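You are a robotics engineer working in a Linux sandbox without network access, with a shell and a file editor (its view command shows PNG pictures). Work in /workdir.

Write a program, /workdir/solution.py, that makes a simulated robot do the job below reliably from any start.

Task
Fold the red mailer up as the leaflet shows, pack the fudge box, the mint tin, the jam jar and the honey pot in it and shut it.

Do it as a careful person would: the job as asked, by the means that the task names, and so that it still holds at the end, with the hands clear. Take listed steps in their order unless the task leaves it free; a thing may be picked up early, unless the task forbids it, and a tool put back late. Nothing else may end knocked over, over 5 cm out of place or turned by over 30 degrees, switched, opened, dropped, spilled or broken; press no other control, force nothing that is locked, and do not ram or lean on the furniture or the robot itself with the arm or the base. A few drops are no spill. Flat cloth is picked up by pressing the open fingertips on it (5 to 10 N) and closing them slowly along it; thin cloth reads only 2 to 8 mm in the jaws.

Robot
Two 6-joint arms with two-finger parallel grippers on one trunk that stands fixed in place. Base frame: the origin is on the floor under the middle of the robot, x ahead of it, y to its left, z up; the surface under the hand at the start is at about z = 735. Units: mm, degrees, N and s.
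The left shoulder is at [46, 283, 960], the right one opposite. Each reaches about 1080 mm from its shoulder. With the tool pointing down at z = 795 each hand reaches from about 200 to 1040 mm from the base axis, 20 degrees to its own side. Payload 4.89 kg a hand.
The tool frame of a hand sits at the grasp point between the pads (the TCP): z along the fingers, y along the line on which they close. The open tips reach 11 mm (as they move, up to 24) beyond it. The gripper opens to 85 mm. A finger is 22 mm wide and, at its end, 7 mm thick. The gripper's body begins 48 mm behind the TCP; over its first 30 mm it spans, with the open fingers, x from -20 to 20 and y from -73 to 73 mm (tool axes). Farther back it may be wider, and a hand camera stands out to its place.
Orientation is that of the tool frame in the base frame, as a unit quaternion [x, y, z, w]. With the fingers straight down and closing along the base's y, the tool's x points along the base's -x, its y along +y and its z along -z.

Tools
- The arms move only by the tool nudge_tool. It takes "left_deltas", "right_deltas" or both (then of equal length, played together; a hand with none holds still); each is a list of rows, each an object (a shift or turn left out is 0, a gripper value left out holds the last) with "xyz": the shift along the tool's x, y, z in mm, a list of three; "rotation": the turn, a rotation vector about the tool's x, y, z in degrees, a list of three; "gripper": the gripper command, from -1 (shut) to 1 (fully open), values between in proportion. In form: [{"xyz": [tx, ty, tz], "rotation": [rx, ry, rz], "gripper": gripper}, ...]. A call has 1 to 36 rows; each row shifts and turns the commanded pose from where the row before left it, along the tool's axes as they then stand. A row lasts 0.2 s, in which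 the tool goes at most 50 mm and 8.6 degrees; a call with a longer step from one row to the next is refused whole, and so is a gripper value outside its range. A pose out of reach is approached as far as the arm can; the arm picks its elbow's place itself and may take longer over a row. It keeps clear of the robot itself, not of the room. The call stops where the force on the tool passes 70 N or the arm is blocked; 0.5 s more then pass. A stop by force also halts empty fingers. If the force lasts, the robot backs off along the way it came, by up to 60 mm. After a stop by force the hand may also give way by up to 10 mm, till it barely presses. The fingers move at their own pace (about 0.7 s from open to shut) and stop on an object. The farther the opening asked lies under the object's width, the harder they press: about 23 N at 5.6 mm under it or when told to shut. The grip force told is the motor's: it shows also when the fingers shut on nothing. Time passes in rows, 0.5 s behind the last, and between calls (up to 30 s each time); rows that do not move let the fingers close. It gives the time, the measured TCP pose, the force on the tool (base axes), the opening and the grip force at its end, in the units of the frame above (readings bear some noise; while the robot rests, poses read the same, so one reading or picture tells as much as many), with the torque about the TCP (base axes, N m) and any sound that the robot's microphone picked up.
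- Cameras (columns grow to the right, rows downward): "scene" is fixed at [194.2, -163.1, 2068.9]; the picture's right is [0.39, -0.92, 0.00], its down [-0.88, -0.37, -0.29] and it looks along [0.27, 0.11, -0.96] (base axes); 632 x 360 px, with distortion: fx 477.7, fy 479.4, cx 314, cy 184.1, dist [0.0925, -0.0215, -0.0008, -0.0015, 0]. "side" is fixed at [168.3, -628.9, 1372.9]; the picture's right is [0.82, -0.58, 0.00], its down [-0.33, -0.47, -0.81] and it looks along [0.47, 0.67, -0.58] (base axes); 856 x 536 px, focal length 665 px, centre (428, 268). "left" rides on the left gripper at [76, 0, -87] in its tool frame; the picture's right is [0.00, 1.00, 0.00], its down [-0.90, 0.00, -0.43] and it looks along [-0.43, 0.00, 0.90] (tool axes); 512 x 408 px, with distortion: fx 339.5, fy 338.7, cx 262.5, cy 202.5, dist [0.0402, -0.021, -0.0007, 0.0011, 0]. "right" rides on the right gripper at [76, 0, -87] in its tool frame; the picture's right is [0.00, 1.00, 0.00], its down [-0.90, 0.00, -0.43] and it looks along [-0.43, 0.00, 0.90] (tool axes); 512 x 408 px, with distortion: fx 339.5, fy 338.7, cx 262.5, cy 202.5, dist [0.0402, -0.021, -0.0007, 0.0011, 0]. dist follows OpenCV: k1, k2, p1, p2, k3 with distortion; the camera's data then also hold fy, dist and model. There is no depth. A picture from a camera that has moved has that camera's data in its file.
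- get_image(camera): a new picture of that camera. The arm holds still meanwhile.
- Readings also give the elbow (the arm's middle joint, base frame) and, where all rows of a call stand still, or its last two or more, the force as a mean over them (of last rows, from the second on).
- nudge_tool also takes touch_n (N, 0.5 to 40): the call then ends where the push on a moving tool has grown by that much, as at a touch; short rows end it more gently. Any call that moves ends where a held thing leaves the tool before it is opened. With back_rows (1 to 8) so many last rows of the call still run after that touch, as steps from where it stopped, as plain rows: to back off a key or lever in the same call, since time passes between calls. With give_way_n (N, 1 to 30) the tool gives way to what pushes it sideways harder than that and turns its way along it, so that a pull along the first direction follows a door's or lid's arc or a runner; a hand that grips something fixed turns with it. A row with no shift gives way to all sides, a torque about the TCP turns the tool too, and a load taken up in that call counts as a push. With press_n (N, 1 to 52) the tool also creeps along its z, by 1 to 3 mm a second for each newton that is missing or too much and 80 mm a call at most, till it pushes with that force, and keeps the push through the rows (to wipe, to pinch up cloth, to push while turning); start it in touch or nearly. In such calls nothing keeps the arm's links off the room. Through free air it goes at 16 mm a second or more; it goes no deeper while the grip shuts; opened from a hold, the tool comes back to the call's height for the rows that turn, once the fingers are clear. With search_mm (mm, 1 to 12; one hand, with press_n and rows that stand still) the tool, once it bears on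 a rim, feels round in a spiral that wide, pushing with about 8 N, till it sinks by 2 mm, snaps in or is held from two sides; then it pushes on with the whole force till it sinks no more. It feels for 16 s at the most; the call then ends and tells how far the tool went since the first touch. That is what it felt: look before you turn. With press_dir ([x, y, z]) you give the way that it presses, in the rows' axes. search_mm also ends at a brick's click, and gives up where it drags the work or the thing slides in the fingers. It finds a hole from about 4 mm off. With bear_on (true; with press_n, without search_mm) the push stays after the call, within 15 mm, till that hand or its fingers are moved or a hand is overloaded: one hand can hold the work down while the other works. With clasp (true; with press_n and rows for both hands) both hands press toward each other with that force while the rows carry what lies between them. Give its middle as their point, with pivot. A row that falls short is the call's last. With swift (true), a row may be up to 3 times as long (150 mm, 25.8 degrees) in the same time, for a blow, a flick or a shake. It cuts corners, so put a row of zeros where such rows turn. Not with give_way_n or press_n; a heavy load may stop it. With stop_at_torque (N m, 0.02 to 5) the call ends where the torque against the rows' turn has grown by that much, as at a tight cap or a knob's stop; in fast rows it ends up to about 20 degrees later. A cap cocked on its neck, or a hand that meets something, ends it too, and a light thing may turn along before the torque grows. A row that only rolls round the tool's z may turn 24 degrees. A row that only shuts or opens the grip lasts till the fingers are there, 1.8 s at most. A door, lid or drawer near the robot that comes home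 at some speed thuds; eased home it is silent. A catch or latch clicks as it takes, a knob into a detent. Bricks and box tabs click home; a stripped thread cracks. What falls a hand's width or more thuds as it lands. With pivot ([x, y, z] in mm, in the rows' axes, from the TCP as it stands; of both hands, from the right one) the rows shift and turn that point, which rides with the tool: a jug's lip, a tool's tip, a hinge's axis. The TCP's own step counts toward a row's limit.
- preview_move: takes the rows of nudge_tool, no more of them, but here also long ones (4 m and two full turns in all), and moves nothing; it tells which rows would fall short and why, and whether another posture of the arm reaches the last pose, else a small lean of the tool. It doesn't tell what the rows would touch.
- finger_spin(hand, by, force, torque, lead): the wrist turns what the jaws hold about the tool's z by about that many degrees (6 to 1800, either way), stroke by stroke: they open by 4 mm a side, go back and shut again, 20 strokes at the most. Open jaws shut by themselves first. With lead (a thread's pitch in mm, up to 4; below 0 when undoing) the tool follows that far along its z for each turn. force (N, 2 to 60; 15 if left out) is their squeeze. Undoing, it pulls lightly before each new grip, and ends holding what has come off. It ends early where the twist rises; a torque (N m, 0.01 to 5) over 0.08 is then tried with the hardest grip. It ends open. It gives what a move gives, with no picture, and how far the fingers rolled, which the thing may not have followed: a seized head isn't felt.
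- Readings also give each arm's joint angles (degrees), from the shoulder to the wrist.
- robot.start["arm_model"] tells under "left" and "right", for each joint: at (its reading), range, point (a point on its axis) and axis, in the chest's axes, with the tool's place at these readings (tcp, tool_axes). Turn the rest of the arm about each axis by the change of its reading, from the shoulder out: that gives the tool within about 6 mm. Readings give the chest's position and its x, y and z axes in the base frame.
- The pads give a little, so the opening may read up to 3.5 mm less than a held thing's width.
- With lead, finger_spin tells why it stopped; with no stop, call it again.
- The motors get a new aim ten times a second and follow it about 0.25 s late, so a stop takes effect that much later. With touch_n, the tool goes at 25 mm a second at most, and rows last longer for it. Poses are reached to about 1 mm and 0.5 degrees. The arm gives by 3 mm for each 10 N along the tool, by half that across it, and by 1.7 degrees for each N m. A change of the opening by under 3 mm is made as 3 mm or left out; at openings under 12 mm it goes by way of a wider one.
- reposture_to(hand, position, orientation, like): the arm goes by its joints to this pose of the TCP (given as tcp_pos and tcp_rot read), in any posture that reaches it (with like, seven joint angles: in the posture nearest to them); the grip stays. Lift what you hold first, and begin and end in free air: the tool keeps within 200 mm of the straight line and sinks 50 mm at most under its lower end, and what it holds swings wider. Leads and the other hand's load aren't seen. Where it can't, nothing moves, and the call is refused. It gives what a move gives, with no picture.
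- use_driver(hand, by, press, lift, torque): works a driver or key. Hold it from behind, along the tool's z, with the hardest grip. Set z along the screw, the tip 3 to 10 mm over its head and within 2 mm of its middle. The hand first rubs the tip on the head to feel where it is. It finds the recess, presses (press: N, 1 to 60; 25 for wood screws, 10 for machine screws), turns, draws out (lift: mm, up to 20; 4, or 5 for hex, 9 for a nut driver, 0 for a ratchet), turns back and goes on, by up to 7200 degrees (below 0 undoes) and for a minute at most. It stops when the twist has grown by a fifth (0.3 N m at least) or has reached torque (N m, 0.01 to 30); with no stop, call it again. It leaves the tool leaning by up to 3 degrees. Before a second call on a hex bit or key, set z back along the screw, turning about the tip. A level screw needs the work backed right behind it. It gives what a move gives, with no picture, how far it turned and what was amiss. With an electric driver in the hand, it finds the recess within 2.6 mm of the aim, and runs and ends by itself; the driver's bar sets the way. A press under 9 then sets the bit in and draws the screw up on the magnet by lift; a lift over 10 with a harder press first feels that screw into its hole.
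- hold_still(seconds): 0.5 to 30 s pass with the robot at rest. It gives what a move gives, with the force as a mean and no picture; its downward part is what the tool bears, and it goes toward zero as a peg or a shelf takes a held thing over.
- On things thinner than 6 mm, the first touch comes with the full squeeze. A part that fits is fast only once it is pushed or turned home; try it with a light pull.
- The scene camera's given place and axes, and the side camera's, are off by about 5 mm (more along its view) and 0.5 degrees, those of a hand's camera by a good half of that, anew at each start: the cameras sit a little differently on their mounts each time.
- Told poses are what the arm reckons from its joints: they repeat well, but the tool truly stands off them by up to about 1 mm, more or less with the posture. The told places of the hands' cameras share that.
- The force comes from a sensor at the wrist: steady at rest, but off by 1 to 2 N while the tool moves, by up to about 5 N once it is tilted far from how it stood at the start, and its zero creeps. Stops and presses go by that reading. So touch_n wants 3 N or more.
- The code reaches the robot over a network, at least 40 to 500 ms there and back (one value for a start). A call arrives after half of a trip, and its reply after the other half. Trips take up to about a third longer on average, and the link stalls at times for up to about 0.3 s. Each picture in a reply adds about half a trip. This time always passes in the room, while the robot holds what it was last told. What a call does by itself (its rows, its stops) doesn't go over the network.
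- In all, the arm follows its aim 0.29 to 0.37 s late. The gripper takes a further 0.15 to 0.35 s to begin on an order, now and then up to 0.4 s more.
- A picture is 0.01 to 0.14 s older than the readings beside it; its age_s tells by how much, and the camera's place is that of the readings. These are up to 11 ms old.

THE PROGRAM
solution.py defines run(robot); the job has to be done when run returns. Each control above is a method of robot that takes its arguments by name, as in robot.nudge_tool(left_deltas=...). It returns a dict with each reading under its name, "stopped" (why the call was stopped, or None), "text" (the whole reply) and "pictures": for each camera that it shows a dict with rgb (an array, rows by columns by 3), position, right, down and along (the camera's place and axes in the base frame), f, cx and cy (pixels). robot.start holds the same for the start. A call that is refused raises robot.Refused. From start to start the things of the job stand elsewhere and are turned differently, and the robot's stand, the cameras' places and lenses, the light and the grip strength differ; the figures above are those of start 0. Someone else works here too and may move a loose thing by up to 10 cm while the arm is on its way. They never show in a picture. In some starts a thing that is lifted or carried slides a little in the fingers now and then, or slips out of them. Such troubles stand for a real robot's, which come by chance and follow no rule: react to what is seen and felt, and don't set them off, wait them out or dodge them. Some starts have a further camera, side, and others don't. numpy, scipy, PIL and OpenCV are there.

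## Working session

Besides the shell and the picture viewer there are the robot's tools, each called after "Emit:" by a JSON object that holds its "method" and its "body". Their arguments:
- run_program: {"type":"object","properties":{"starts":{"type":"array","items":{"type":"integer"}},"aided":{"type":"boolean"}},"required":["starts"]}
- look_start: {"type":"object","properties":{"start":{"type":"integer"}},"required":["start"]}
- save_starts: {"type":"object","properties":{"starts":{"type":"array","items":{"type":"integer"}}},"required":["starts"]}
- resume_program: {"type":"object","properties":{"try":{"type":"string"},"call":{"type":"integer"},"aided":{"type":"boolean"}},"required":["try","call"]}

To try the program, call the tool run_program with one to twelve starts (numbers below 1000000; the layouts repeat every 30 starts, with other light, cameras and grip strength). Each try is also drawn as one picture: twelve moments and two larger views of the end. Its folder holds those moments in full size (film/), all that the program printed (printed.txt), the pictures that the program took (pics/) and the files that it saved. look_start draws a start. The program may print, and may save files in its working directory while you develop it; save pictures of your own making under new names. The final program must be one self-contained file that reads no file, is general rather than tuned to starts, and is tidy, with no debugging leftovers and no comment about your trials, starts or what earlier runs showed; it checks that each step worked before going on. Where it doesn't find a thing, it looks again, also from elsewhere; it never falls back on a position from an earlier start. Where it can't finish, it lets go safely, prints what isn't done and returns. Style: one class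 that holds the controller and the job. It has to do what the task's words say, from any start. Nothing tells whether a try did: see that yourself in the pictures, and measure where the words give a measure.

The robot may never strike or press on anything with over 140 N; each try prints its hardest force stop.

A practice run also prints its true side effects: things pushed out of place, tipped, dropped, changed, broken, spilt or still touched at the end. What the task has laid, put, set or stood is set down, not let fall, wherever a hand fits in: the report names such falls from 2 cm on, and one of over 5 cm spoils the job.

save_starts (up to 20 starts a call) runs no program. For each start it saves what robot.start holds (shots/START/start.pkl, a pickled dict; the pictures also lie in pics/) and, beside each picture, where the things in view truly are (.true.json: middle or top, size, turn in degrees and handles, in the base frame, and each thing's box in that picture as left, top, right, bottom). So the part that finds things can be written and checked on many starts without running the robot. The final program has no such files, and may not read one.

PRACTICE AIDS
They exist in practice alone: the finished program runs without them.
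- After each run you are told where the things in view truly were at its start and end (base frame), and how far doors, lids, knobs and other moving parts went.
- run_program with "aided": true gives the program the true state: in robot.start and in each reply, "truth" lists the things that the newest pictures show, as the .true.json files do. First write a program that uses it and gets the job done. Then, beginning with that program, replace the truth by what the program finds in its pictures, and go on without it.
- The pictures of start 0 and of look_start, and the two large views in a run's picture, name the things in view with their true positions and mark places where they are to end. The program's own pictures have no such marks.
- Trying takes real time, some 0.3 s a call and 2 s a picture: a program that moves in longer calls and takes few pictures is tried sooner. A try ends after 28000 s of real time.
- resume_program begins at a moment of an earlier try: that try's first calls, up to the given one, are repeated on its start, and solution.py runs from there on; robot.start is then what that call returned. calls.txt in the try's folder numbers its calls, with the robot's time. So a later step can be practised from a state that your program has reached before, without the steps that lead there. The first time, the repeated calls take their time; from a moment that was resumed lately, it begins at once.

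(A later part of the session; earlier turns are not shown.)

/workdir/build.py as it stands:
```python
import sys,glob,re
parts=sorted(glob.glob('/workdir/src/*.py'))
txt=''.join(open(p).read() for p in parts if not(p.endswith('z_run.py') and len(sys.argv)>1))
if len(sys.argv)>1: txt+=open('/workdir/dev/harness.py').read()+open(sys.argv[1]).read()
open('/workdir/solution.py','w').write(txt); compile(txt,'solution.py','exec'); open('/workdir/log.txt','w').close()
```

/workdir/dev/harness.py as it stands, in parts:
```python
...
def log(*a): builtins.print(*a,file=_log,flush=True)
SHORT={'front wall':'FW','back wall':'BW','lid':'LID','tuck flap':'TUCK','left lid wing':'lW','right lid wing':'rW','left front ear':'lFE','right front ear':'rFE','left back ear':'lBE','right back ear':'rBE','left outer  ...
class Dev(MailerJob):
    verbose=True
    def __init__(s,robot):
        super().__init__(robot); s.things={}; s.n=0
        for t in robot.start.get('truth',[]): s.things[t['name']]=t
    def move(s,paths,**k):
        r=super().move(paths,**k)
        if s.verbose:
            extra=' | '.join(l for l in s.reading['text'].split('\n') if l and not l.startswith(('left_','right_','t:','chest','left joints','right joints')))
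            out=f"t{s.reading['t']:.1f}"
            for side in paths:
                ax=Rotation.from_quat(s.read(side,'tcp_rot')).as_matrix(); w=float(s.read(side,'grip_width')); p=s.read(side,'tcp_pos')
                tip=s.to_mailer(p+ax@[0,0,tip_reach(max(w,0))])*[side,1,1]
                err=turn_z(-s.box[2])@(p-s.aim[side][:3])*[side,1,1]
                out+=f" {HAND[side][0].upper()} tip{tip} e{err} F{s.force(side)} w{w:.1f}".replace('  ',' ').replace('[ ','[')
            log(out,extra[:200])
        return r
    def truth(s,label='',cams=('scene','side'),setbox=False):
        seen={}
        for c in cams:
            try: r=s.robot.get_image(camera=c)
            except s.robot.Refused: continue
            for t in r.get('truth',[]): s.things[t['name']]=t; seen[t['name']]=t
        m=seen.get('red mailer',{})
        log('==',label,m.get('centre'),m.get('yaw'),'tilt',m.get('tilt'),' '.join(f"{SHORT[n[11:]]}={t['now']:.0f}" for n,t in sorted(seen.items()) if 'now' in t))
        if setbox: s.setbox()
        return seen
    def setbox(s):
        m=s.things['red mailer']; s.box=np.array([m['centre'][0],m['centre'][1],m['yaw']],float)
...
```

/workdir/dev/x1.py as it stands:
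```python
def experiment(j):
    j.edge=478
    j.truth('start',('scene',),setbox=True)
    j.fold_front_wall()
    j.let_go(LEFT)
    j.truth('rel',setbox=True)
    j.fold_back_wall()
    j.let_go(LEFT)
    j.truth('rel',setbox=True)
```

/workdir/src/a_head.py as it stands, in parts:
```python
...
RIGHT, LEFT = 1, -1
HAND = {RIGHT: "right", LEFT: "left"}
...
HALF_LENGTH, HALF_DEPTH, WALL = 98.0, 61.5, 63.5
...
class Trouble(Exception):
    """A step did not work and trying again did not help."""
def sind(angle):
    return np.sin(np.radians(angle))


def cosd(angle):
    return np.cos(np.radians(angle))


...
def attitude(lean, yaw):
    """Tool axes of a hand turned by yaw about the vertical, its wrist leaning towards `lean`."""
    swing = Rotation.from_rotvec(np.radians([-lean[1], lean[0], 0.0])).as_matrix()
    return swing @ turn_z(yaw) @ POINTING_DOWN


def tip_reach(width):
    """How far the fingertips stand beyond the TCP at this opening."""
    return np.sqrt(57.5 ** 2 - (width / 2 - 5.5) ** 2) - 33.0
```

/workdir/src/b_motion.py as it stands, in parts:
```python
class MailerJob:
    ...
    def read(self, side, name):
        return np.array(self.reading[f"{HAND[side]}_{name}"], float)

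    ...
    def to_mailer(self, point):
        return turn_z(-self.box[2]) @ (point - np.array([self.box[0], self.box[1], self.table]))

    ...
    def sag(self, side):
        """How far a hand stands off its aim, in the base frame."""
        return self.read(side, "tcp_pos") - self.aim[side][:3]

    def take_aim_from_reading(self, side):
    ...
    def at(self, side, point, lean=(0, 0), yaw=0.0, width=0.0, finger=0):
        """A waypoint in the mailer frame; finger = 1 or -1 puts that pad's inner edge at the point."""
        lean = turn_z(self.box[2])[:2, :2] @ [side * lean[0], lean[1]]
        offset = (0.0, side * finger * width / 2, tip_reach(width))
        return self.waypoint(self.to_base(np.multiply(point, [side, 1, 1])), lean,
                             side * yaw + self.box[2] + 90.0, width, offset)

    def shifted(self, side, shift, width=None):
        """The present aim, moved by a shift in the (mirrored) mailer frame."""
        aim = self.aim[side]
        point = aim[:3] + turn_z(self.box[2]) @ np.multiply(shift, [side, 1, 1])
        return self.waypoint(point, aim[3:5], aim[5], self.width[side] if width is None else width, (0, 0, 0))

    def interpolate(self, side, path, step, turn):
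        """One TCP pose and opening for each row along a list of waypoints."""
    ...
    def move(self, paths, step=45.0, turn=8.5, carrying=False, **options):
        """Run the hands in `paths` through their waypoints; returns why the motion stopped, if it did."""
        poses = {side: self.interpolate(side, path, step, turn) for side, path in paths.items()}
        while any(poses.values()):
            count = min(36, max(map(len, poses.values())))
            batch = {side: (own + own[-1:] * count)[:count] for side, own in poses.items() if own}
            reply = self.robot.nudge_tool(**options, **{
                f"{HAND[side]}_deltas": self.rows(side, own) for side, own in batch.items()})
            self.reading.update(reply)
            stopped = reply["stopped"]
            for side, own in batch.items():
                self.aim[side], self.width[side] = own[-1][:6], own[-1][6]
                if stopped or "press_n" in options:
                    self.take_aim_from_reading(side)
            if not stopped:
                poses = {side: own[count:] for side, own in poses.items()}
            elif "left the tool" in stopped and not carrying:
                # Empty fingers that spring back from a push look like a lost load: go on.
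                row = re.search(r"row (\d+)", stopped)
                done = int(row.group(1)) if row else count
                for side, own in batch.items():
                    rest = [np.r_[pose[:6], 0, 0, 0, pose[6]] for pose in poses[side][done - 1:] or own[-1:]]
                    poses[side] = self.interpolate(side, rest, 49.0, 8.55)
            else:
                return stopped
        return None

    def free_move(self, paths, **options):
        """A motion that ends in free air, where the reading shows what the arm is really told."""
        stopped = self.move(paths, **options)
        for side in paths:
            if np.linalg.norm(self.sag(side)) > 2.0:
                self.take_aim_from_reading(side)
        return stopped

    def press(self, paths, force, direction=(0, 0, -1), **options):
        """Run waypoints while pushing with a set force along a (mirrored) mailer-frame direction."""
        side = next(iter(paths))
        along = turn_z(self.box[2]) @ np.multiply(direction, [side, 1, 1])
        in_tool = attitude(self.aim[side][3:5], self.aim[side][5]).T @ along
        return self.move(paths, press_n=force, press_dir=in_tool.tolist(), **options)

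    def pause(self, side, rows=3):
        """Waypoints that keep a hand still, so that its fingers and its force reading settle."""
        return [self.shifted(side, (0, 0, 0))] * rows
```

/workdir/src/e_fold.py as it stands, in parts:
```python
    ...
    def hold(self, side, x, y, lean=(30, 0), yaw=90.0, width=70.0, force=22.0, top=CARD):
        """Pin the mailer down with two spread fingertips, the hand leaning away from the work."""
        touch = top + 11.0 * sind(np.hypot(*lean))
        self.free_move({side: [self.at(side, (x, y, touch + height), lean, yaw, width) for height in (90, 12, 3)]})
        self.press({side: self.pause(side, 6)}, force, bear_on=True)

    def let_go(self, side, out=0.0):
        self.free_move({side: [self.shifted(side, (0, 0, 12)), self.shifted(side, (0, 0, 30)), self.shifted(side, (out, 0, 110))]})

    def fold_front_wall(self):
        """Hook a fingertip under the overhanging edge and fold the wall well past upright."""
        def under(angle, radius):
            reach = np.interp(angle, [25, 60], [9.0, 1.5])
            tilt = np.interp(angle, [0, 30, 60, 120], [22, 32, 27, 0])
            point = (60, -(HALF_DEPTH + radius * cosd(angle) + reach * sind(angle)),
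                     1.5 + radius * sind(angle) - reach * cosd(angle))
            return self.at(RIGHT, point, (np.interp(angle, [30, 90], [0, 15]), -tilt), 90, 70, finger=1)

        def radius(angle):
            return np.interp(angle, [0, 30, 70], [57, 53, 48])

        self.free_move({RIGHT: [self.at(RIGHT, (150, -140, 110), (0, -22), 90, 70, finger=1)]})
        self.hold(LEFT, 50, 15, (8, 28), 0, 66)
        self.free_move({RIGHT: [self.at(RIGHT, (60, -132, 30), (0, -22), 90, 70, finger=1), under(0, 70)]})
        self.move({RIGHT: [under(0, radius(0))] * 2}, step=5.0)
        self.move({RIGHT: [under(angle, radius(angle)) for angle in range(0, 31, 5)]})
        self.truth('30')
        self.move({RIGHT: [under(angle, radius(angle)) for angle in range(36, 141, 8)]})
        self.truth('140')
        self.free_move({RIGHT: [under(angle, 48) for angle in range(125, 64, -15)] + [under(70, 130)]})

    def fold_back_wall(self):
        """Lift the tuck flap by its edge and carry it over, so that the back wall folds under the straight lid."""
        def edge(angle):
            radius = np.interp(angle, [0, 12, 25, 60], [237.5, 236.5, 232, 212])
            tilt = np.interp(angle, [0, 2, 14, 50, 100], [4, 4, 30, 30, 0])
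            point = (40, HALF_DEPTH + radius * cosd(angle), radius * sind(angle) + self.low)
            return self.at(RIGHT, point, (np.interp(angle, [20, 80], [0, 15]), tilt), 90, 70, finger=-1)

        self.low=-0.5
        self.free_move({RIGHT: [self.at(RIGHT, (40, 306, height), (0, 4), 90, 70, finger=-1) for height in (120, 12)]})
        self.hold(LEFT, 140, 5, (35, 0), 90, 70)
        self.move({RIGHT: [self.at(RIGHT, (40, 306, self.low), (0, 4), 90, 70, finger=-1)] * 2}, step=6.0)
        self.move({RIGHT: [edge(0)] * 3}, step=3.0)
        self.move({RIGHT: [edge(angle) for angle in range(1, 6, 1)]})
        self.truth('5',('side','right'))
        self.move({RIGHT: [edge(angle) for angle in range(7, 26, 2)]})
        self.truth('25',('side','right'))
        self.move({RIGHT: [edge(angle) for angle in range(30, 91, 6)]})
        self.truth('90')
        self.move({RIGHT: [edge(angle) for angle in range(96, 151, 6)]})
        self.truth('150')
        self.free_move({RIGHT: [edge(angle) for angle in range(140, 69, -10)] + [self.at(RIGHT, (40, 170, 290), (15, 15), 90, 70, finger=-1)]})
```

Emit:
{"method": "resume_program", "body": {"try": "019_start23", "call": 30, "aided": true}}

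```text
start 23: the program ran to its end; ended at 90 s after 39 calls; force stops 1, the hardest at 113 N; side effects: none; picture: runs/021_start23/film.png
truly, at the start (base frame, mm): red mailer middle [612.0, -38.0, 736.0], turned -102.0 degrees; fudge box middle [820.0, -294.0, 746.0], turned 84.0 degrees; red mailer inside top [616.0, -39.0, 738.0], turned -102.0 degrees; mint tin middle [570.0, -405.0, 747.0], turned -159.0 degrees; jam jar middle [611.0, 277.0, 753.0], turned 24.0 degrees; honey pot middle [839.0, 176.0, 753.0], turned 43.0 degrees; red mailer left inner wall middle [653.0, 157.0, 736.0], turned to 0.0 degrees (shut 90.0, open 0.0); red mailer left wall top middle [646.0, 123.0, 736.0], turned to 0.0 degrees (shut 90.0, open 0.0); red mailer left front ear middle [548.0, 101.0, 736.0], turned to -0.0 degrees (shut 90.0, open 0.0); red mailer left outer wall middle [639.0, 89.0, 736.0], turned to 0.0 degrees (shut 90.0, open 0.0); red mailer right inner wall middle [570.0, -233.0, 736.0], turned to 0.0 degrees (shut 90.0, open 0.0); red mailer right wall top middle [577.0, -199.0, 736.0], turned to 0.0 degrees (shut 90.0, open 0.0); red mailer right outer wall middle [584.0, -165.0, 736.0], turned to 0.0 degrees (shut 90.0, open 0.0); red mailer left back ear middle [727.0, 63.0, 736.0], turned to 0.0 degrees (shut 90.0, open 0.0); red mailer right back ear middle [676.0, -177.0, 736.0], turned to 0.0 degrees (shut 90.0, open 0.0); red mailer right front ear middle [496.0, -138.0, 736.0], turned to -0.0 degrees (shut 90.0, open 0.0)
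truly, at the end (base frame, mm): red mailer middle [589.0, -10.0, 737.0], turned -89.0 degrees; fudge box middle [820.0, -294.0, 746.0], turned 84.0 degrees; red mailer inside top [593.0, -10.0, 738.0], turned -89.0 degrees; mint tin middle [570.0, -405.0, 747.0], turned -159.0 degrees; jam jar middle [611.0, 277.0, 753.0], turned 24.0 degrees; honey pot middle [839.0, 176.0, 753.0], turned 43.0 degrees; red mailer left wall top middle [587.0, 154.0, 737.0], turned to 1.2 degrees (shut 90.0, open 0.0); red mailer left outer wall middle [587.0, 120.0, 737.0], turned to -0.0 degrees (shut 90.0, open 0.0); red mailer left inner wall middle [587.0, 189.0, 737.0], turned to 0.0 degrees (shut 90.0, open 0.0); red mailer left back ear middle [679.0, 113.0, 737.0], turned to 0.0 degrees (shut 90.0, open 0.0); red mailer left front ear middle [496.0, 111.0, 737.0], turned to 0.5 degrees (shut 90.0, open 0.0); red mailer back wall middle [682.0, -9.0, 737.0], turned to -0.0 degrees (shut 90.0, open 0.0); red mailer front wall middle [496.0, -12.0, 737.0], turned to 0.0 degrees (shut 90.0, open 0.0); red mailer left lid wing middle [773.0, 102.0, 737.0], turned to 0.0 degrees (shut 90.0, open 0.0); red mailer lid middle [773.0, -8.0, 737.0], turned to 0.0 degrees (shut 90.0, open 0.0); red mailer right outer wall middle [590.0, -140.0, 737.0], turned to 0.3 degrees (shut 90.0, open 0.0)
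truly, parts that move: red mailer left inner wall turns from 90 (shut) to 0 (open) degrees: 0 at the start, 0 to 0 on the way, 0 at the end; red mailer left wall top turns from 90 (shut) to 0 (open) degrees: 0 at the start, 0 to 1.2 on the way, 1.2 at the end; red mailer left front ear turns from 90 (shut) to 0 (open) degrees: -0 at the start, -0 to 0.5 on the way, 0.5 at the end; red mailer left outer wall turns from 90 (shut) to 0 (open) degrees: 0 at the start, -0.1 to 0.3 on the way, -0 at the end; red mailer right inner wall turns from 90 (shut) to 0 (open) degrees: 0 at the start, 0 to 0 on the way, 0 at the end; red mailer right wall top turns from 90 (shut) to 0 (open) degrees: 0 at the start, 0 to 0 on the way, 0 at the end; red mailer right outer wall turns from 90 (shut) to 0 (open) degrees: 0 at the start, 0 to 0.4 on the way, 0.3 at the end; red mailer left back ear turns from 90 (shut) to 0 (open) degrees: 0 at the start, 0 to 0 on the way, 0 at the end
```

```bash
cd /workdir; cut -c1-250 log.txt; cat runs/021*/calls.txt | tail -3
```

```text
----------- 07:51:57
== start [584.0, -1.0, 737.0] -90.0 tilt 0 lBE=0 lFE=0 lI=0 lO=0 lT=-0 LID=0 rBE=0 rW=0 TUCK=-0
t37.9 R tip[148.6 -107.3 123.8] e[-1.4 0.3 0.6] F[-1.  0.5 -0.6] w70.4 
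t41.0 L tip[50.1 15.4 12.3] e[0.2 0.4 0.9] F[-0.7 -0.1 -0.4] w66.3 
t43.8 L tip[51.3 16.2 3.5] e[-0. 0. 0.] F[3.1 -1.1 8.8] w68.5 
t45.3 R tip[58.2 -100.   7.2] e[-1.8 -0.8 1.5] F[-0.7 -0.5 -0.4] w70.4 
t46.9 R tip[60.3 -85.4  4.9] e[0.2 0.7 -0.9] F[-1.2 -0.5 -0.3] w70.4 
t49.0 R tip[60.3 -80.9 39.6] e[0.2 0.9 -0.2] F[-1.2 -0.3 -1.2] w70.4 
== 30 [589.0, -10.0, 736.0] -88.0 tilt 0 BW=0 FW=0 lBE=0 lFE=0 lI=0 lO=0 lT=-0 rFE=0 rO=0 rT=0
t53.0 R tip[60.1 9.5 33.7] e[0.1 0.2 0.1] F[-0.8 0.2 -0.4] w70.4 
== 140 [590.0, -10.0, 736.0] -88.0 tilt 0 BW=0 FW=0 lBE=0 lFE=0 lO=0 lT=-0 rBE=0 rFE=0 rO=0 rT=0
t56.6 R tip[60.1 -73.9 136. ] e[-1.1 1.2 -0.5] F[-1.4 -0.6 -1.3] w70.4 
t58.9 L tip[51.1 15.9 113.1] e[-0.1 -0.1 0.4] F[0.6 -0.6 -1.2] w65.7 
== rel [589.0, -10.0, 736.0] -88.0 tilt 0 BW=0 FW=0 lBE=0 lFE=0 lI=0 lO=0 lT=-0 rFE=0 rO=-0 rT=0
t63.2 R tip[40.9 272.4 14.8] e[0.9 1.3 0.2] F[-0.2 -0.2 0. ] w70.4 
t67.8 L tip[140.5  4.9 11.8] e[0.3 -0.1 -0.7] F[-0.7 0.8 -1. ] w70.7 
t69.7 L tip[140.5  5.4  7.8] e[-0. 0. 0.] F[-0.9 -1.7 21.8] w71.6 
t72.1 R tip[40.8 272.2  2.7] e[0.7 1. 0.6] F[0.8 0.4 2.9] w70.4 
t73.9 R tip[40.6 265.7  2.5] e[0.5 1.5 0.3] F[1.3 2. 2.6] w70.7 
t75.6 R tip[40.6 263.6 26. ] e[0.6 0.2 -0.6] F[0.3 0.8 -0.4] w70.4 
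== 5 [589.0, -10.0, 736.0] -88.0 tilt 0 BW=-0 lBE=0 lFE=0 lI=0 lW=0 lO=-0 lT=1 LID=0 rW=0 TUCK=-0
t77.0 R tip[40.8 263.3 25.7] e[0.3 16.5 -87.5] F[0.6 0.5 -0.7] w70.4 right hand out of reach, approached as far as the arm can: row 1 (row 1: joint 3 at its end (1 is at the shoulder); short by 11.0 mm and 4.0 degrees)
== 25 [589.0, -10.0, 736.0] -88.0 tilt 0 BW=-0 lBE=0 lFE=0 lI=0 lW=0 lO=-0 lT=1 LID=0 rW=0 TUCK=-0
t80.3 R tip[39.7 27. 47. ] e[-1.2  -5.1 -168.5] F[-1.2 0.2 -0.1] w70.4 
== 90 [589.0, -10.0, 736.0] -88.0 tilt 0 BW=-0 FW=0 lBE=0 lFE=0 lI=0 lO=-0 lT=1 rBE=0 rFE=0 rO=-0 rT=0
t82.9 R tip[40.4 -63.1 -5.7] e[0. 0. 0.] F[-0.7 -4.  6.5] w74.4 stops so far: 1, the hardest at 113 N | stopped in row 8 (right hand): the force on the tool passed its limit at 113 N (the readings are from after the stop); the commanded pose is now t
== 150 [588.0, -10.0, 736.0] -89.0 tilt 0 BW=0 FW=-0 lBE=0 lFE=0 lI=0 lO=-0 lT=1 rFE=1 rO=0 rT=0
t88.2 R tip[40.9 136.1 299.4] e[-0.3 -0.1 0.5] F[0.5 -0. -0.7] w69.8 stops so far: 1, the hardest at 113 N
t89.7 L tip[140.1  5.5 118.5] e[-0.2 0.1 1.1] F[-0.7 1.4 -1. ] w70.1 stops so far: 1, the hardest at 113 N
== rel [589.0, -10.0, 737.0] -89.0 tilt 0 BW=-0 FW=0 lBE=0 lFE=0 lI=0 lW=0 lO=-0 lT=1 LID=0 rO=0
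real 67
67 89.7 s nudge_tool
68 89.8 s get_image
69 90.0 s get_image
```

```bash
cd /workdir; python3 - <<'E'
p='src/b_motion.py'; t=open(p).read()
t=t.replace('''            stopped = reply["stopped"]
            for side, own in batch.items():
                self.aim[side], self.width[side] = own[-1][:6], own[-1][6]
                if stopped or "press_n" in options:
                    self.take_aim_from_reading(side)
''','''            stopped = reply["stopped"]
            for side, own in batch.items():
                self.aim[side], self.width[side] = own[-1][:6], own[-1][6]
                astray = "press_n" not in options and np.linalg.norm(self.sag(side)) > 25.0
                if not stopped and (astray or "short by" in reply["text"]):
                    stopped = f"the {HAND[side]} hand fell short of its aim"
            if stopped or "press_n" in options:
                for side in batch:
                    self.take_aim_from_reading(side)
''')
t=t.replace('''            else:
                return stopped
        return None
''','''            elif "left the tool" in stopped or "touch_n" in options:
                return stopped
            else:
                raise Trouble(stopped)
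        return None
''')
open(p,'w').write(t)
p='src/e_fold.py'; t=open(p).read()
t=t.replace("self.hold(LEFT, 50, 15, (8, 28), 0, 66)","self.hold(LEFT, 55, 15, (0, 28), 0, 66)")
a=t.index('    def fold_back_wall')
t=t[:a]+'''    def fold_back_wall(self):
        """Lift the tuck flap by its edge and carry it over, so that the back wall folds under the straight lid."""
        def pad(y, z, tilt=4.0, lean=0.0):
            return self.at(RIGHT, (48, y, z), (lean, tilt), 90, 80, finger=-1)

        def edge(angle):
            radius = length - np.interp(angle, [0, 5, 20, 35, 65], [0, 1.5, 4, 8, 28])
            return pad(HALF_DEPTH + radius * cosd(angle), low + radius * sind(angle),
                       np.interp(angle, [0, 2, 20, 50, 100], [4, 4, 12, 20, 0]), np.interp(angle, [20, 80], [0, 15]))

        self.free_move({RIGHT: [pad(306, 120), pad(306, 12)]})
        low = -0.7 - self.sag(RIGHT)[2]
        self.hold(LEFT, 140, 5, (35, 0), 90, 70)
        self.move({RIGHT: [pad(306, low), pad(302, low)]}, step=5.0)
        self.press({RIGHT: self.pause(RIGHT, 7)}, 6.0, (0, -1, 0))
        y, low = self.to_mailer(self.aim[RIGHT][:3] + attitude(self.aim[RIGHT][3:5], self.aim[RIGHT][5]) @ pad(0, 0)[6:9])[1:]
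        length = y - HALF_DEPTH
        log(y,low)
        self.move({RIGHT: [edge(angle) for angle in range(1, 6, 1)]})
        self.truth('5',('side','right'))
        self.move({RIGHT: [edge(angle) for angle in range(7, 26, 2)]})
        self.truth('25',('side','right'))
        self.move({RIGHT: [edge(angle) for angle in range(30, 91, 6)]})
        self.truth('90')
        self.move({RIGHT: [edge(angle) for angle in range(96, 151, 6)]})
        self.truth('150')
        self.free_move({RIGHT: [edge(angle) for angle in range(140, 69, -10)] + [pad(170, 290, 15, 15)]})

'''
open(p,'w').write(t)
E
python3 build.py dev/x1.py
```

```text
(no output)
```

Emit:
{"method": "resume_program", "body": {"try": "019_start23", "call": 30, "aided": true}}

```text
start 23: the program ran to its end; ended at 92 s after 39 calls; force stops 0; side effects: none; picture: runs/022_start23/film.png
truly, at the start (base frame, mm): red mailer middle [612.0, -38.0, 736.0], turned -102.0 degrees; fudge box middle [820.0, -294.0, 746.0], turned 84.0 degrees; red mailer inside top [616.0, -39.0, 738.0], turned -102.0 degrees; mint tin middle [570.0, -405.0, 747.0], turned -159.0 degrees; jam jar middle [611.0, 277.0, 753.0], turned 24.0 degrees; honey pot middle [839.0, 176.0, 753.0], turned 43.0 degrees; red mailer left inner wall middle [653.0, 157.0, 736.0], turned to 0.0 degrees (shut 90.0, open 0.0); red mailer left wall top middle [646.0, 123.0, 736.0], turned to 0.0 degrees (shut 90.0, open 0.0); red mailer left front ear middle [548.0, 101.0, 736.0], turned to -0.0 degrees (shut 90.0, open 0.0); red mailer left outer wall middle [639.0, 89.0, 736.0], turned to 0.0 degrees (shut 90.0, open 0.0); red mailer right inner wall middle [570.0, -233.0, 736.0], turned to 0.0 degrees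 (shut 90.0, open 0.0); red mailer right wall top middle [577.0, -199.0, 736.0], turned to 0.0 degrees (shut 90.0, open 0.0); red mailer right outer wall middle [584.0, -165.0, 736.0], turned to 0.0 degrees (shut 90.0, open 0.0); red mailer left back ear middle [727.0, 63.0, 736.0], turned to 0.0 degrees (shut 90.0, open 0.0); red mailer right back ear middle [676.0, -177.0, 736.0], turned to 0.0 degrees (shut 90.0, open 0.0); red mailer right front ear middle [496.0, -138.0, 736.0], turned to -0.0 degrees (shut 90.0, open 0.0)
truly, at the end (base frame, mm): red mailer middle [579.0, 12.0, 737.0], turned -89.0 degrees; fudge box middle [820.0, -294.0, 746.0], turned 84.0 degrees; red mailer inside top [583.0, 12.0, 738.0], turned -89.0 degrees; mint tin middle [570.0, -405.0, 747.0], turned -159.0 degrees; jam jar middle [611.0, 277.0, 753.0], turned 24.0 degrees; honey pot middle [839.0, 176.0, 753.0], turned 43.0 degrees; red mailer left wall top middle [577.0, 177.0, 737.0], turned to 1.1 degrees (shut 90.0, open 0.0); red mailer left outer wall middle [577.0, 142.0, 737.0], turned to -0.0 degrees (shut 90.0, open 0.0); red mailer left front ear middle [505.0, 133.0, 764.0], turned to -1.3 degrees (shut 90.0, open 0.0); red mailer left inner wall middle [576.0, 211.0, 738.0], turned to 0.9 degrees (shut 90.0, open 0.0); red mailer left back ear middle [669.0, 135.0, 737.0], turned to 0.8 degrees (shut 90.0, open 0.0); red mailer front wall middle [507.0, 11.0, 766.0], turned to 68.8 degrees (shut 90.0, open 0.0); red mailer left lid wing middle [761.0, 125.0, 753.0], turned to 1.2 degrees (shut 90.0, open 0.0); red mailer back wall middle [672.0, 13.0, 737.0], turned to -0.0 degrees (shut 90.0, open 0.0); red mailer lid middle [762.0, 14.0, 752.0], turned to 14.8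 degrees (shut 90.0, open 0.0); red mailer right front ear middle [508.0, -112.0, 764.0], turned to -1.2 degrees (shut 90.0, open 0.0)
truly, parts that move: red mailer left inner wall turns from 90 (shut) to 0 (open) degrees: 0 at the start, 0 to 1.4 on the way, 0.9 at the end; red mailer left wall top turns from 90 (shut) to 0 (open) degrees: 0 at the start, 0 to 1.4 on the way, 1.1 at the end; red mailer left front ear turns from 90 (shut) to 0 (open) degrees: -0 at the start, -1.4 to -0 on the way, -1.3 at the end; red mailer left outer wall turns from 90 (shut) to 0 (open) degrees: 0 at the start, -0.1 to 0.4 on the way, -0 at the end; red mailer right inner wall turns from 90 (shut) to 0 (open) degrees: 0 at the start, 0 to 0 on the way, 0 at the end; red mailer right wall top turns from 90 (shut) to 0 (open) degrees: 0 at the start, 0 to 0.5 on the way, 0.5 at the end; red mailer right outer wall turns from 90 (shut) to 0 (open) degrees: 0 at the start, 0 to 1.2 on the way, -0 at the end; red mailer left back ear turns from 90 (shut) to 0 (open) degrees: 0 at the start, 0 to 0.9 on the way, 0.8 at the end
```

```bash
cd /workdir; cut -c1-250 log.txt; cat runs/022*/calls.txt | tail -3
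```

```text
----------- 07:54:35
== start [584.0, -1.0, 737.0] -90.0 tilt 0 lBE=0 lFE=0 lI=0 lO=0 lT=-0 LID=0 rBE=0 rW=0 TUCK=-0
t37.9 R tip[148.6 -107.3 123.8] e[-1.4 0.3 0.6] F[-1.  0.5 -0.6] w70.4 
t41.0 L tip[54.3 15.4 11.8] e[-0.6 0.3 0.6] F[-0.2 -0.5 -0.7] w66.3 
t43.5 L tip[55. 15.  6.1] e[-0. 0. 0.] F[4.3 -9. 24. ] w67.9 
t45.1 R tip[57.8 -99.6  7. ] e[-2.2 -0.4 1.3] F[-0.7 -0.4 -0.8] w70.4 
t46.6 R tip[60.3 -87.  5.1] e[0.2 -0.9 -0.7] F[-0.9 -3.2 -1. ] w70.7 
t48.8 R tip[60.5 -82.3 39. ] e[0.4 -0.6 -0.9] F[1. -3.3 -4.4] w70.7 
== 30 [585.0, -2.0, 737.0] -89.0 tilt 0 BW=0 FW=25 lBE=0 lFE=0 lI=0 lO=0 lT=-0 rFE=0 rO=0 rT=0
t52.7 R tip[59.3 8.8 35.6] e[-0.8 -0.5 1.9] F[-2.5 -3.1 4.4] w70.7 
== 140 [586.0, -2.0, 736.0] -89.0 tilt 0 BW=0 FW=135 lBE=0 lFE=-1 lO=0 lT=-0 rBE=0 rFE=-1 rO=0 rT=0
t56.3 R tip[60.7 -74.1 136.5] e[-0.6 1.1 -0. ] F[-1.5 -0.2 -1.2] w70.4 
t58.5 L tip[54.7 15.2 115.6] e[-0.3 0.5 0.1] F[0.4 -0.6 -1.3] w65.7 
== rel [580.0, 11.0, 737.0] -89.0 tilt 0 BW=-0 FW=69 lBE=1 lFE=-1 lI=1 lO=-0 lT=1 LID=-0 rO=-0 rT=0
t61.9 R tip[48.9 266.6 14.1] e[0.9 0.6 -0.8] F[-0.1 1.  0.4] w80.3 
t66.4 L tip[139.7  5.5 12.1] e[-0.4 0.5 -0.3] F[0.4 1. -0.1] w70.4 
t68.4 L tip[139.9  6.  7.8] e[-0. 0. 0.] F[-2.2 -0.6 22.3] w72.5 
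t70.8 R tip[49.2 262.7  2.9] e[1.1 0.6 -0. ] F[0.4 -0.1 2.9] w80.3 
t72.9 R tip[49.7 259.7  3. ] e[0. 0. 0.] F[0.4 5.6 0.7] w81.2 
299.5407809884054 -0.07493333333331975
t74.6 R tip[49.6 258.4 23.9] e[1.5 1.1 -0.8] F[5.2 7.8 -0.2] w81.2 
== 5 [579.0, 12.0, 737.0] -89.0 tilt 0 BW=2 FW=69 lBE=1 lFE=-1 lI=1 lO=0 lT=1 LID=3 rW=1 TUCK=1
t77.8 R tip[48.8 235.2 108.4] e[0.7 1.5 0.5] F[4.2 7.1 1.3] w81.2 
== 25 [579.0, 12.0, 736.0] -89.0 tilt 0 BW=10 FW=69 lBE=1 lFE=-1 lI=1 lO=-0 lT=1 LID=17 rW=1 TUCK=7
t81.3 R tip[48.8 21.1 212.8] e[0.4 -0.4 -0.1] F[-0.4 0.3 0.2] w80.3 
== 90 [579.0, 12.0, 736.0] -89.0 tilt 0 BW=-0 FW=69 lBE=1 lFE=-1 lI=1 lW=1 lO=-0 lT=1 LID=15 rFE=-1
t84.7 R tip[49.3 -161.3 106.7] e[1.2 -0.8 1.6] F[-0.7 -0.1 0.3] w80.3 
== 150 [579.0, 12.0, 736.0] -89.0 tilt 0 BW=-0 FW=69 lBE=1 lFE=-1 lI=1 lW=1 lO=-0 lT=1 rFE=-1 rO=-0
t89.5 R tip[48.9 132.5 300.9] e[-0.5 1.1 0.5] F[0.  0.5 -0.3] w80.3 
t91.8 L tip[139.3  6. 116.9] e[-0.1 -0.1 -0.2] F[-0.1 1.2 -1.6] w69.8 
== rel [579.0, 12.0, 737.0] -89.0 tilt 0 BW=-0 FW=69 lBE=1 lFE=-1 lI=1 lW=1 lO=-0 lT=1 LID=15 rFE=-1
real 68
67 91.8 s nudge_tool
68 91.9 s get_image
69 92.2 s get_image
```

```bash
cd /workdir; python3 - <<'E'
p='src/e_fold.py'; t=open(p).read()
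t=t.replace("range(36, 141, 8)]","range(38, 151, 8)]").replace("range(125, 64, -15)","range(135, 74, -15)").replace("under(70, 130)","under(72, 130)")
t=t.replace("        self.truth('30')\n","").replace("self.truth('140')","self.truth('150')")
a=t.index('    def fold_back_wall')
t=t[:a]+'''    def pad(self, side, point, tilt):
        """The inner edge of the outer fingertip at a point, its pad facing inwards and tilted up."""
        return self.at(side, point, (tilt, 0), 0, 80, finger=-1)

    def hover_at_edge(self, side, x, y):
        self.free_move({side: [self.pad(side, (x + 6, y, height), 4) for height in (110, 12)]})

    def scoop(self, side, x, y, swing):
        """Get a fingertip under a flat flap: press the pad on its edge, lift by friction, tilt, slide in.

        `swing(height)` tells how far the edge moves in x and y as it rises. Returns where the fingertip ends.
        """
        low = -0.7 - self.sag(side)[2]
        self.move({side: [self.pad(side, (x + 6, y, low), 4), self.pad(side, (x + 2, y, low), 4)]}, step=5.0)
        self.press({side: self.pause(side, 7)}, 5.0, (-1, 0, 0))
        aim = self.aim[side]
        start = self.to_mailer(aim[:3] + attitude(aim[3:5], aim[5]) @ self.pad(side, (0, 0, 0), 0)[6:9]) * [side, 1, 1]
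        log(start)
        steps = [(3, 0.2, 5), (6, 0.5, 10), (9, 1.0, 17), (12, 1.5, 25), (15, 2, 33), (18, 2.5, 41), (21, 3, 49),
                 (24, 4, 56), (27, 5, 62), (26, 10, 62), (24, 16, 62), (22, 22, 62)]
        tips = [start + np.r_[swing(height), height] - [inward, 0, 0] for height, inward, _ in steps]
        self.move({side: [self.pad(side, tip, step[2]) for tip, step in zip(tips, steps)][:5]})
        self.truth('scoop1',('scene',))
        self.move({side: [self.pad(side, tip, step[2]) for tip, step in zip(tips, steps)][5:]})
        self.truth('scoop2',('scene',))
        return tips[-1]

    def fold_back_wall(self):
        """Lift the tuck flap from the side and carry it over, so that the back wall folds under the straight lid."""
        radius = 205.0

        def behind(angle):
            below = np.interp(angle, [10, 90, 140], [14, 12, 7])
            point = (60, HALF_DEPTH + radius * cosd(angle) + below * sind(angle), radius * sind(angle) - below * cosd(angle))
            return self.pad(RIGHT, point, np.interp(angle, [10, 60], [62, 45]))

        self.hover_at_edge(RIGHT, 82.5, HALF_DEPTH + radius)
        self.hold(LEFT, 140, 5, (35, 0), 90, 70, force=32)
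        self.scoop(RIGHT, 82.5, HALF_DEPTH + radius, lambda height: (0, -height ** 2 / (2 * radius)))
        self.move({RIGHT: [behind(angle) for angle in range(12, 50, 6)]})
        self.truth('48')
        self.move({RIGHT: [behind(angle) for angle in range(54, 91, 6)]})
        self.truth('90')
        self.move({RIGHT: [behind(angle) for angle in range(96, 151, 6)]})
        self.truth('150')
        self.free_move({RIGHT: [behind(angle) for angle in range(140, 69, -10)] + [self.pad(RIGHT, (180, 140, 260), 30)]})

'''
open(p,'w').write(t)
E
cat > dev/x1.py <<'E'
def experiment(j):
    j.edge=478
    j.truth('start',('scene',),setbox=True)
    j.fold_front_wall()
    j.truth('r away',('scene',))
    j.move({LEFT:[j.shifted(LEFT,(0,0,0))]}); j.truth('0',('scene',))
    j.move({LEFT:[j.shifted(LEFT,(0,0,5))]},step=2); j.truth('5',('scene',))
    j.move({LEFT:[j.shifted(LEFT,(0,0,8))]},step=2); j.truth('13',('scene',))
    j.let_go(LEFT)
    j.truth('rel',setbox=True)
    j.fold_back_wall()
    j.let_go(LEFT)
    j.truth('rel',setbox=True)
E
python3 build.py dev/x1.py
```

```text
(no output)
```

Emit:
{"method": "resume_program", "body": {"try": "019_start23", "call": 30, "aided": true}}

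```text
start 23: the program ran to its end; ended at 65 s after 23 calls; force stops 1, the hardest at 83 N; side effects: none; picture: runs/023_start23/film.png
truly, at the start (base frame, mm): red mailer middle [612.0, -38.0, 736.0], turned -102.0 degrees; fudge box middle [820.0, -294.0, 746.0], turned 84.0 degrees; red mailer inside top [616.0, -39.0, 738.0], turned -102.0 degrees; mint tin middle [570.0, -405.0, 747.0], turned -159.0 degrees; jam jar middle [611.0, 277.0, 753.0], turned 24.0 degrees; honey pot middle [839.0, 176.0, 753.0], turned 43.0 degrees; red mailer left inner wall middle [653.0, 157.0, 736.0], turned to 0.0 degrees (shut 90.0, open 0.0); red mailer left wall top middle [646.0, 123.0, 736.0], turned to 0.0 degrees (shut 90.0, open 0.0); red mailer left front ear middle [548.0, 101.0, 736.0], turned to -0.0 degrees (shut 90.0, open 0.0); red mailer left outer wall middle [639.0, 89.0, 736.0], turned to 0.0 degrees (shut 90.0, open 0.0); red mailer right inner wall middle [570.0, -233.0, 736.0], turned to 0.0 degrees (shut 90.0, open 0.0); red mailer right wall top middle [577.0, -199.0, 736.0], turned to 0.0 degrees (shut 90.0, open 0.0); red mailer right outer wall middle [584.0, -165.0, 736.0], turned to 0.0 degrees (shut 90.0, open 0.0); red mailer left back ear middle [727.0, 63.0, 736.0], turned to 0.0 degrees (shut 90.0, open 0.0); red mailer right back ear middle [676.0, -177.0, 736.0], turned to 0.0 degrees (shut 90.0, open 0.0); red mailer right front ear middle [496.0, -138.0, 736.0], turned to -0.0 degrees (shut 90.0, open 0.0)
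truly, at the end (base frame, mm): red mailer middle [580.0, 12.0, 737.0], turned -89.0 degrees; fudge box middle [820.0, -294.0, 746.0], turned 84.0 degrees; red mailer inside top [584.0, 12.0, 738.0], turned -89.0 degrees; mint tin middle [570.0, -405.0, 747.0], turned -159.0 degrees; jam jar middle [611.0, 277.0, 753.0], turned 24.0 degrees; honey pot middle [839.0, 176.0, 753.0], turned 43.0 degrees; red mailer back wall middle [674.0, 14.0, 737.0], turned to -0.4 degrees (shut 90.0, open 0.0); red mailer right back ear middle [675.0, -108.0, 737.0], turned to 0.9 degrees (shut 90.0, open 0.0); red mailer left back ear middle [669.0, 136.0, 737.0], turned to -0.2 degrees (shut 90.0, open 0.0); red mailer lid middle [765.0, 16.0, 737.0], turned to 0.3 degrees (shut 90.0, open 0.0); red mailer right lid wing middle [769.0, -94.0, 737.0], turned to 1.2 degrees (shut 90.0, open 0.0); red mailer left outer wall middle [577.0, 142.0, 737.0], turned to -0.1 degrees (shut 90.0, open 0.0); red mailer front wall middle [509.0, 10.0, 766.0], turned to 72.0 degrees (shut 90.0, open 0.0); red mailer right outer wall middle [584.0, -118.0, 737.0], turned to 0.3 degrees (shut 90.0, open 0.0); red mailer left front ear middle [505.0, 132.0, 765.0], turned to -2.6 degrees (shut 90.0, open 0.0); red mailer left wall top middle [576.0, 177.0, 737.0], turned to 0.9 degrees (shut 90.0, open 0.0)
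truly, parts that move: red mailer left inner wall turns from 90 (shut) to 0 (open) degrees: 0 at the start, 0 to 1 on the way, 1 at the end; red mailer left wall top turns from 90 (shut) to 0 (open) degrees: 0 at the start, 0 to 0.9 on the way, 0.9 at the end; red mailer left front ear turns from 90 (shut) to 0 (open) degrees: -0 at the start, -15.4 to -0 on the way, -2.6 at the end; red mailer left outer wall turns from 90 (shut) to 0 (open) degrees: 0 at the start, -0.1 to 0.3 on the way, -0.1 at the end; red mailer right inner wall turns from 90 (shut) to 0 (open) degrees: 0 at the start, 0 to 0.4 on the way, 0.4 at the end; red mailer right wall top turns from 90 (shut) to 0 (open) degrees: 0 at the start, 0 to 0.4 on the way, 0.4 at the end; red mailer right outer wall turns from 90 (shut) to 0 (open) degrees: 0 at the start, 0 to 0.9 on the way, 0.3 at the end; red mailer left back ear turns from 90 (shut) to 0 (open) degrees: 0 at the start, -0.2 to 0 on the way, -0.2 at the end
```

```bash
cd /workdir; cut -c1-250 log.txt | sed -E 's/ [a-zA-Z]+=-?[01]\b//g' | tail -n +6; cat runs/023*/calls.txt | tail -3
```

```text
t44.5 R tip[58. -99.5  7.2] e[-2. -0.3 1.5] F[-1.  0. -0.3] w70.4 
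t46.0 R tip[60.6 -87.  4.8] e[0.4 -0.8 -1. ] F[-1.1 -3.9 -0.1] w70.7 
t48.2 R tip[60.7 -82.6 39.1] e[0.6 -0.9 -0.8] F[0.5 -2.9 -4.9] w70.7 
t51.9 R tip[59.3 12.5 31.8] e[-0.9 -1.7 4.4] F[-2.5 -7.3 11. ] w71.9 
== 150 [586.0, -2.0, 736.0] -89.0 tilt 0 FW=143 lFE=-15 rFE=-15
t54.5 R tip[60.6 -70.7 137.7] e[-0.6 -0.1 0.1] F[-0.8 -0.1 -0.9] w70.4 
== r away [586.0, -2.0, 736.0] -89.0 tilt 0 FW=73 lFE=-3
t55.6 L tip[54.4 16.7 5.7] e[-0.8 1.4 -0.3] F[1.6 -2.8 22.4] w67.9 
== 0 [586.0, -2.0, 736.0] -89.0 tilt 0 FW=73 lFE=-3
t57.2 L tip[54.7 16.8 5.8] e[-0.5 1.6 -5.1] F[2.7 0.1 10.1] w67.3 
== 5 [586.0, -2.0, 736.0] -89.0 tilt 0 FW=73 lFE=-3
t60.0 L tip[55.8 14.6 18.7] e[0.5 -0.3 0.2] F[-0.9 -0.3 -1.4] w65.7 
== 13 [583.0, -2.0, 745.0] -90.0 tilt 3 FW=73 lFE=-3
t61.9 L tip[55.2 15.1 128.7] e[-0.  0.1 0.2] F[-0.2 -1. -1.1] w65.7 
== rel [580.0, 12.0, 737.0] -89.0 tilt 0 FW=72 lFE=-3
Traceback (most recent call last):
  File "solution.py", line 344, in run
    try: experiment(j)
         ~~~~~~~~~~^^^
  File "solution.py", line 357, in experiment
    j.fold_back_wall()
    ~~~~~~~~~~~~~~~~^^
  File "solution.py", line 295, in fold_back_wall
    self.hover_at_edge(RIGHT, 82.5, HALF_DEPTH + radius)
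    ~~~~~~~~~~~~~~~~~~^^^^^^^^^^^^^^^^^^^^^^^^^^^^^^^^^^
  File "solution.py", line 264, in hover_at_edge
    self.free_move({side: [self.pad(side, (x + 6, y, height), 4) for height in (110, 12)]})
    ~~~~~~~~~~~~~~^^^^^^^^^^^^^^^^^^^^^^^^^^^^^^^^^^^^^^^^^^^^^^^^^^^^^^^^^^^^^^^^^^^^^^^^^
  File "solution.py", line 176, in free_move
    stopped = self.move(paths, **options)
  File "solution.py", line 319, in move
    r=super().move(paths,**k)
  File "solution.py", line 171, in move
    raise Trouble(stopped)
<run_path>.Trouble: stopped in row 10 (left hand): the force on the tool passed its limit at 83 N (the readings are from after the stop) (hand on the other arm); the commanded pose is now the measured one

real 37
51 62.1 s get_image
52 62.3 s get_image
53 65.0 s nudge_tool
```

```bash
cd /workdir; python3 - <<'E'
p='dev/harness.py'; t=open(p).read()
t=t.replace('''class Dev(MailerJob):''','''def balls(pose,w):
    R=attitude(pose[3:5],pose[5]); k=w/2
    B=[(0,0,z,45) for z in (-90,-115,-140,-165,-190,-215)]+[(0,0,-242,50),(0,0,-265,45),(76,0,-87,28),(50,0,-110,22)]
    B+=[(0,sg*y,z,r) for sg in (1,-1) for y,z,r in ((k+4,tip_reach(w)-10,11),(k+4,-10,11),(k+18,-30,16),(50,-60,18),(25,-55,22))]
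    B=np.array(B,float); return B[:,:3]@R.T+pose[:3],B[:,3]
def clearance(a,wa,b,wb):
    (p,r),(q,s)=balls(a,wa),balls(b,wb)
    return (np.linalg.norm(p[:,None]-q[None],axis=2)-r[:,None]-s[None]).min()
class Dev(MailerJob):''')
t=t.replace('''        r=super().move(paths,**k)
''','''        ps={d:(s.interpolate(d,paths[d],k.get('step',45),k.get('turn',8.5)) if d in paths else [np.r_[s.aim[d],s.width[d]]]) for d in HAND}
        n=max(map(len,ps.values())); cl=[clearance(*(v for d in HAND for v in (ps[d][min(i,len(ps[d])-1)],ps[d][min(i,len(ps[d])-1)][6]))) for i in range(n)]
        if min(cl)<35: log(f'!! hand clearance {min(cl):.0f} at row {int(np.argmin(cl))}/{n}')
        r=super().move(paths,**k)
        for d in paths:
            q=s.read(d,'joint angles'); rg=np.array(s.robot.start['arm_model'][HAND[d]]['range'] if 'arm_model' in s.robot.start else RANGE)
            m=np.minimum(q-rg[:,0],rg[:,1]-q); m[2]=99
            if m.min()<12 or abs(sind(q[5]))<0.3: log('!! joints',HAND[d],q)
''')
t=t.replace("SHORT={","RANGE=[[-170.0,170.0],[-95.0,112.0],[0,0],[2.0,164.0],[-66.0,273.0],[-170.0,170.0],[-175.0,175.0]]\nSHORT={")
t=t.replace("if 'now' in t))","if 'now' in t and abs(t['now'])>1.5))")
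open(p,'w').write(t)
p='src/e_fold.py'; t=open(p).read()
t=t.replace("self.hold(LEFT, 55, 15, (0, 28), 0, 66)","self.hold(LEFT, 42, 18, (0, 28), 0, 62)")
t=t.replace("(60, -(HALF","(66, -(HALF").replace("(60, -132","(66, -132")
a=t.index('    def let_go'); b=t.index('    def fold_front_wall')
t=t[:a]+'''    def rest_pose(self, side):
        return self.at(side, (210, -10, 150), (10, 0), 45, self.width[side])

    def let_go(self, side):
        """Lift a holding hand straight up and take it to its own side."""
        self.free_move({side: [self.shifted(side, (0, 0, height)) for height in (8, 20, 95)] + [self.rest_pose(side)]})

'''+t[b:]
t=t.replace("[under(72, 130)]","[under(72, 130), self.rest_pose(RIGHT)]")
open(p,'w').write(t)
E
cat > dev/x1.py <<'E'
def experiment(j):
    j.edge=478
    j.truth('start',('scene',),setbox=True)
    j.fold_front_wall()
    j.let_go(LEFT)
    j.truth('rel',setbox=True)
    j.fold_back_wall()
    j.let_go(LEFT)
    j.truth('rel',setbox=True)
E
python3 build.py dev/x1.py
```

```text
(no output)
```

Emit:
{"method": "resume_program", "body": {"try": "019_start23", "call": 30, "aided": true}}

```text
start 23: the program ran to its end; ended at 94 s after 38 calls; force stops 0; side effects: none; picture: runs/024_start23/film.png
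truly, at the start (base frame, mm): red mailer middle [612.0, -38.0, 736.0], turned -102.0 degrees; fudge box middle [820.0, -294.0, 746.0], turned 84.0 degrees; red mailer inside top [616.0, -39.0, 738.0], turned -102.0 degrees; mint tin middle [570.0, -405.0, 747.0], turned -159.0 degrees; jam jar middle [611.0, 277.0, 753.0], turned 24.0 degrees; honey pot middle [839.0, 176.0, 753.0], turned 43.0 degrees; red mailer left inner wall middle [653.0, 157.0, 736.0], turned to 0.0 degrees (shut 90.0, open 0.0); red mailer left wall top middle [646.0, 123.0, 736.0], turned to 0.0 degrees (shut 90.0, open 0.0); red mailer left front ear middle [548.0, 101.0, 736.0], turned to -0.0 degrees (shut 90.0, open 0.0); red mailer left outer wall middle [639.0, 89.0, 736.0], turned to 0.0 degrees (shut 90.0, open 0.0); red mailer right inner wall middle [570.0, -233.0, 736.0], turned to 0.0 degrees (shut 90.0, open 0.0); red mailer right wall top middle [577.0, -199.0, 736.0], turned to 0.0 degrees (shut 90.0, open 0.0); red mailer right outer wall middle [584.0, -165.0, 736.0], turned to 0.0 degrees (shut 90.0, open 0.0); red mailer left back ear middle [727.0, 63.0, 736.0], turned to 0.0 degrees (shut 90.0, open 0.0); red mailer right back ear middle [676.0, -177.0, 736.0], turned to 0.0 degrees (shut 90.0, open 0.0); red mailer right front ear middle [496.0, -138.0, 736.0], turned to -0.0 degrees (shut 90.0, open 0.0)
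truly, at the end (base frame, mm): red mailer middle [594.0, 2.0, 737.0], turned -86.0 degrees; fudge box middle [820.0, -294.0, 746.0], turned 84.0 degrees; red mailer inside top [598.0, 2.0, 738.0], turned -86.0 degrees; mint tin middle [570.0, -405.0, 747.0], turned -159.0 degrees; jam jar middle [611.0, 277.0, 753.0], turned 24.0 degrees; honey pot middle [839.0, 176.0, 753.0], turned 43.0 degrees; red mailer left lid wing middle [690.0, 120.0, 851.0], turned to 0.0 degrees (shut 90.0, open 0.0); red mailer left inner wall middle [579.0, 201.0, 737.0], turned to 0.0 degrees (shut 90.0, open 0.0); red mailer left wall top middle [582.0, 166.0, 737.0], turned to 1.2 degrees (shut 90.0, open 0.0); red mailer left front ear middle [514.0, 119.0, 765.0], turned to -0.5 degrees (shut 90.0, open 0.0); red mailer right lid wing middle [706.0, -100.0, 851.0], turned to 0.1 degrees (shut 90.0, open 0.0); red mailer left outer wall middle [584.0, 132.0, 737.0], turned to -0.0 degrees (shut 90.0, open 0.0); red mailer tuck flap middle [714.0, 11.0, 936.0], turned to 1.5 degrees (shut 90.0, open 0.0); red mailer left back ear middle [663.0, 130.0, 761.0], turned to -5.5 degrees (shut 90.0, open 0.0); red mailer lid middle [698.0, 10.0, 850.0], turned to 19.4 degrees (shut 90.0, open 0.0); red mailer front wall middle [523.0, -3.0, 766.0], turned to 72.0 degrees (shut 90.0, open 0.0)
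truly, parts that move: red mailer left inner wall turns from 90 (shut) to 0 (open) degrees: 0 at the start, 0 to 0 on the way, 0 at the end; red mailer left wall top turns from 90 (shut) to 0 (open) degrees: 0 at the start, 0 to 2.7 on the way, 1.2 at the end; red mailer left front ear turns from 90 (shut) to 0 (open) degrees: -0 at the start, -11.8 to -0 on the way, -0.5 at the end; red mailer left outer wall turns from 90 (shut) to 0 (open) degrees: 0 at the start, -0.1 to 2.1 on the way, -0 at the end; red mailer right inner wall turns from 90 (shut) to 0 (open) degrees: 0 at the start, 0 to 0 on the way, 0 at the end; red mailer right wall top turns from 90 (shut) to 0 (open) degrees: 0 at the start, 0 to 0 on the way, 0 at the end; red mailer right outer wall turns from 90 (shut) to 0 (open) degrees: 0 at the start, 0 to 0 on the way, 0 at the end; red mailer left back ear turns from 90 (shut) to 0 (open) degrees: 0 at the start, -20.9 to 1.9 on the way, -5.5 at the end
```

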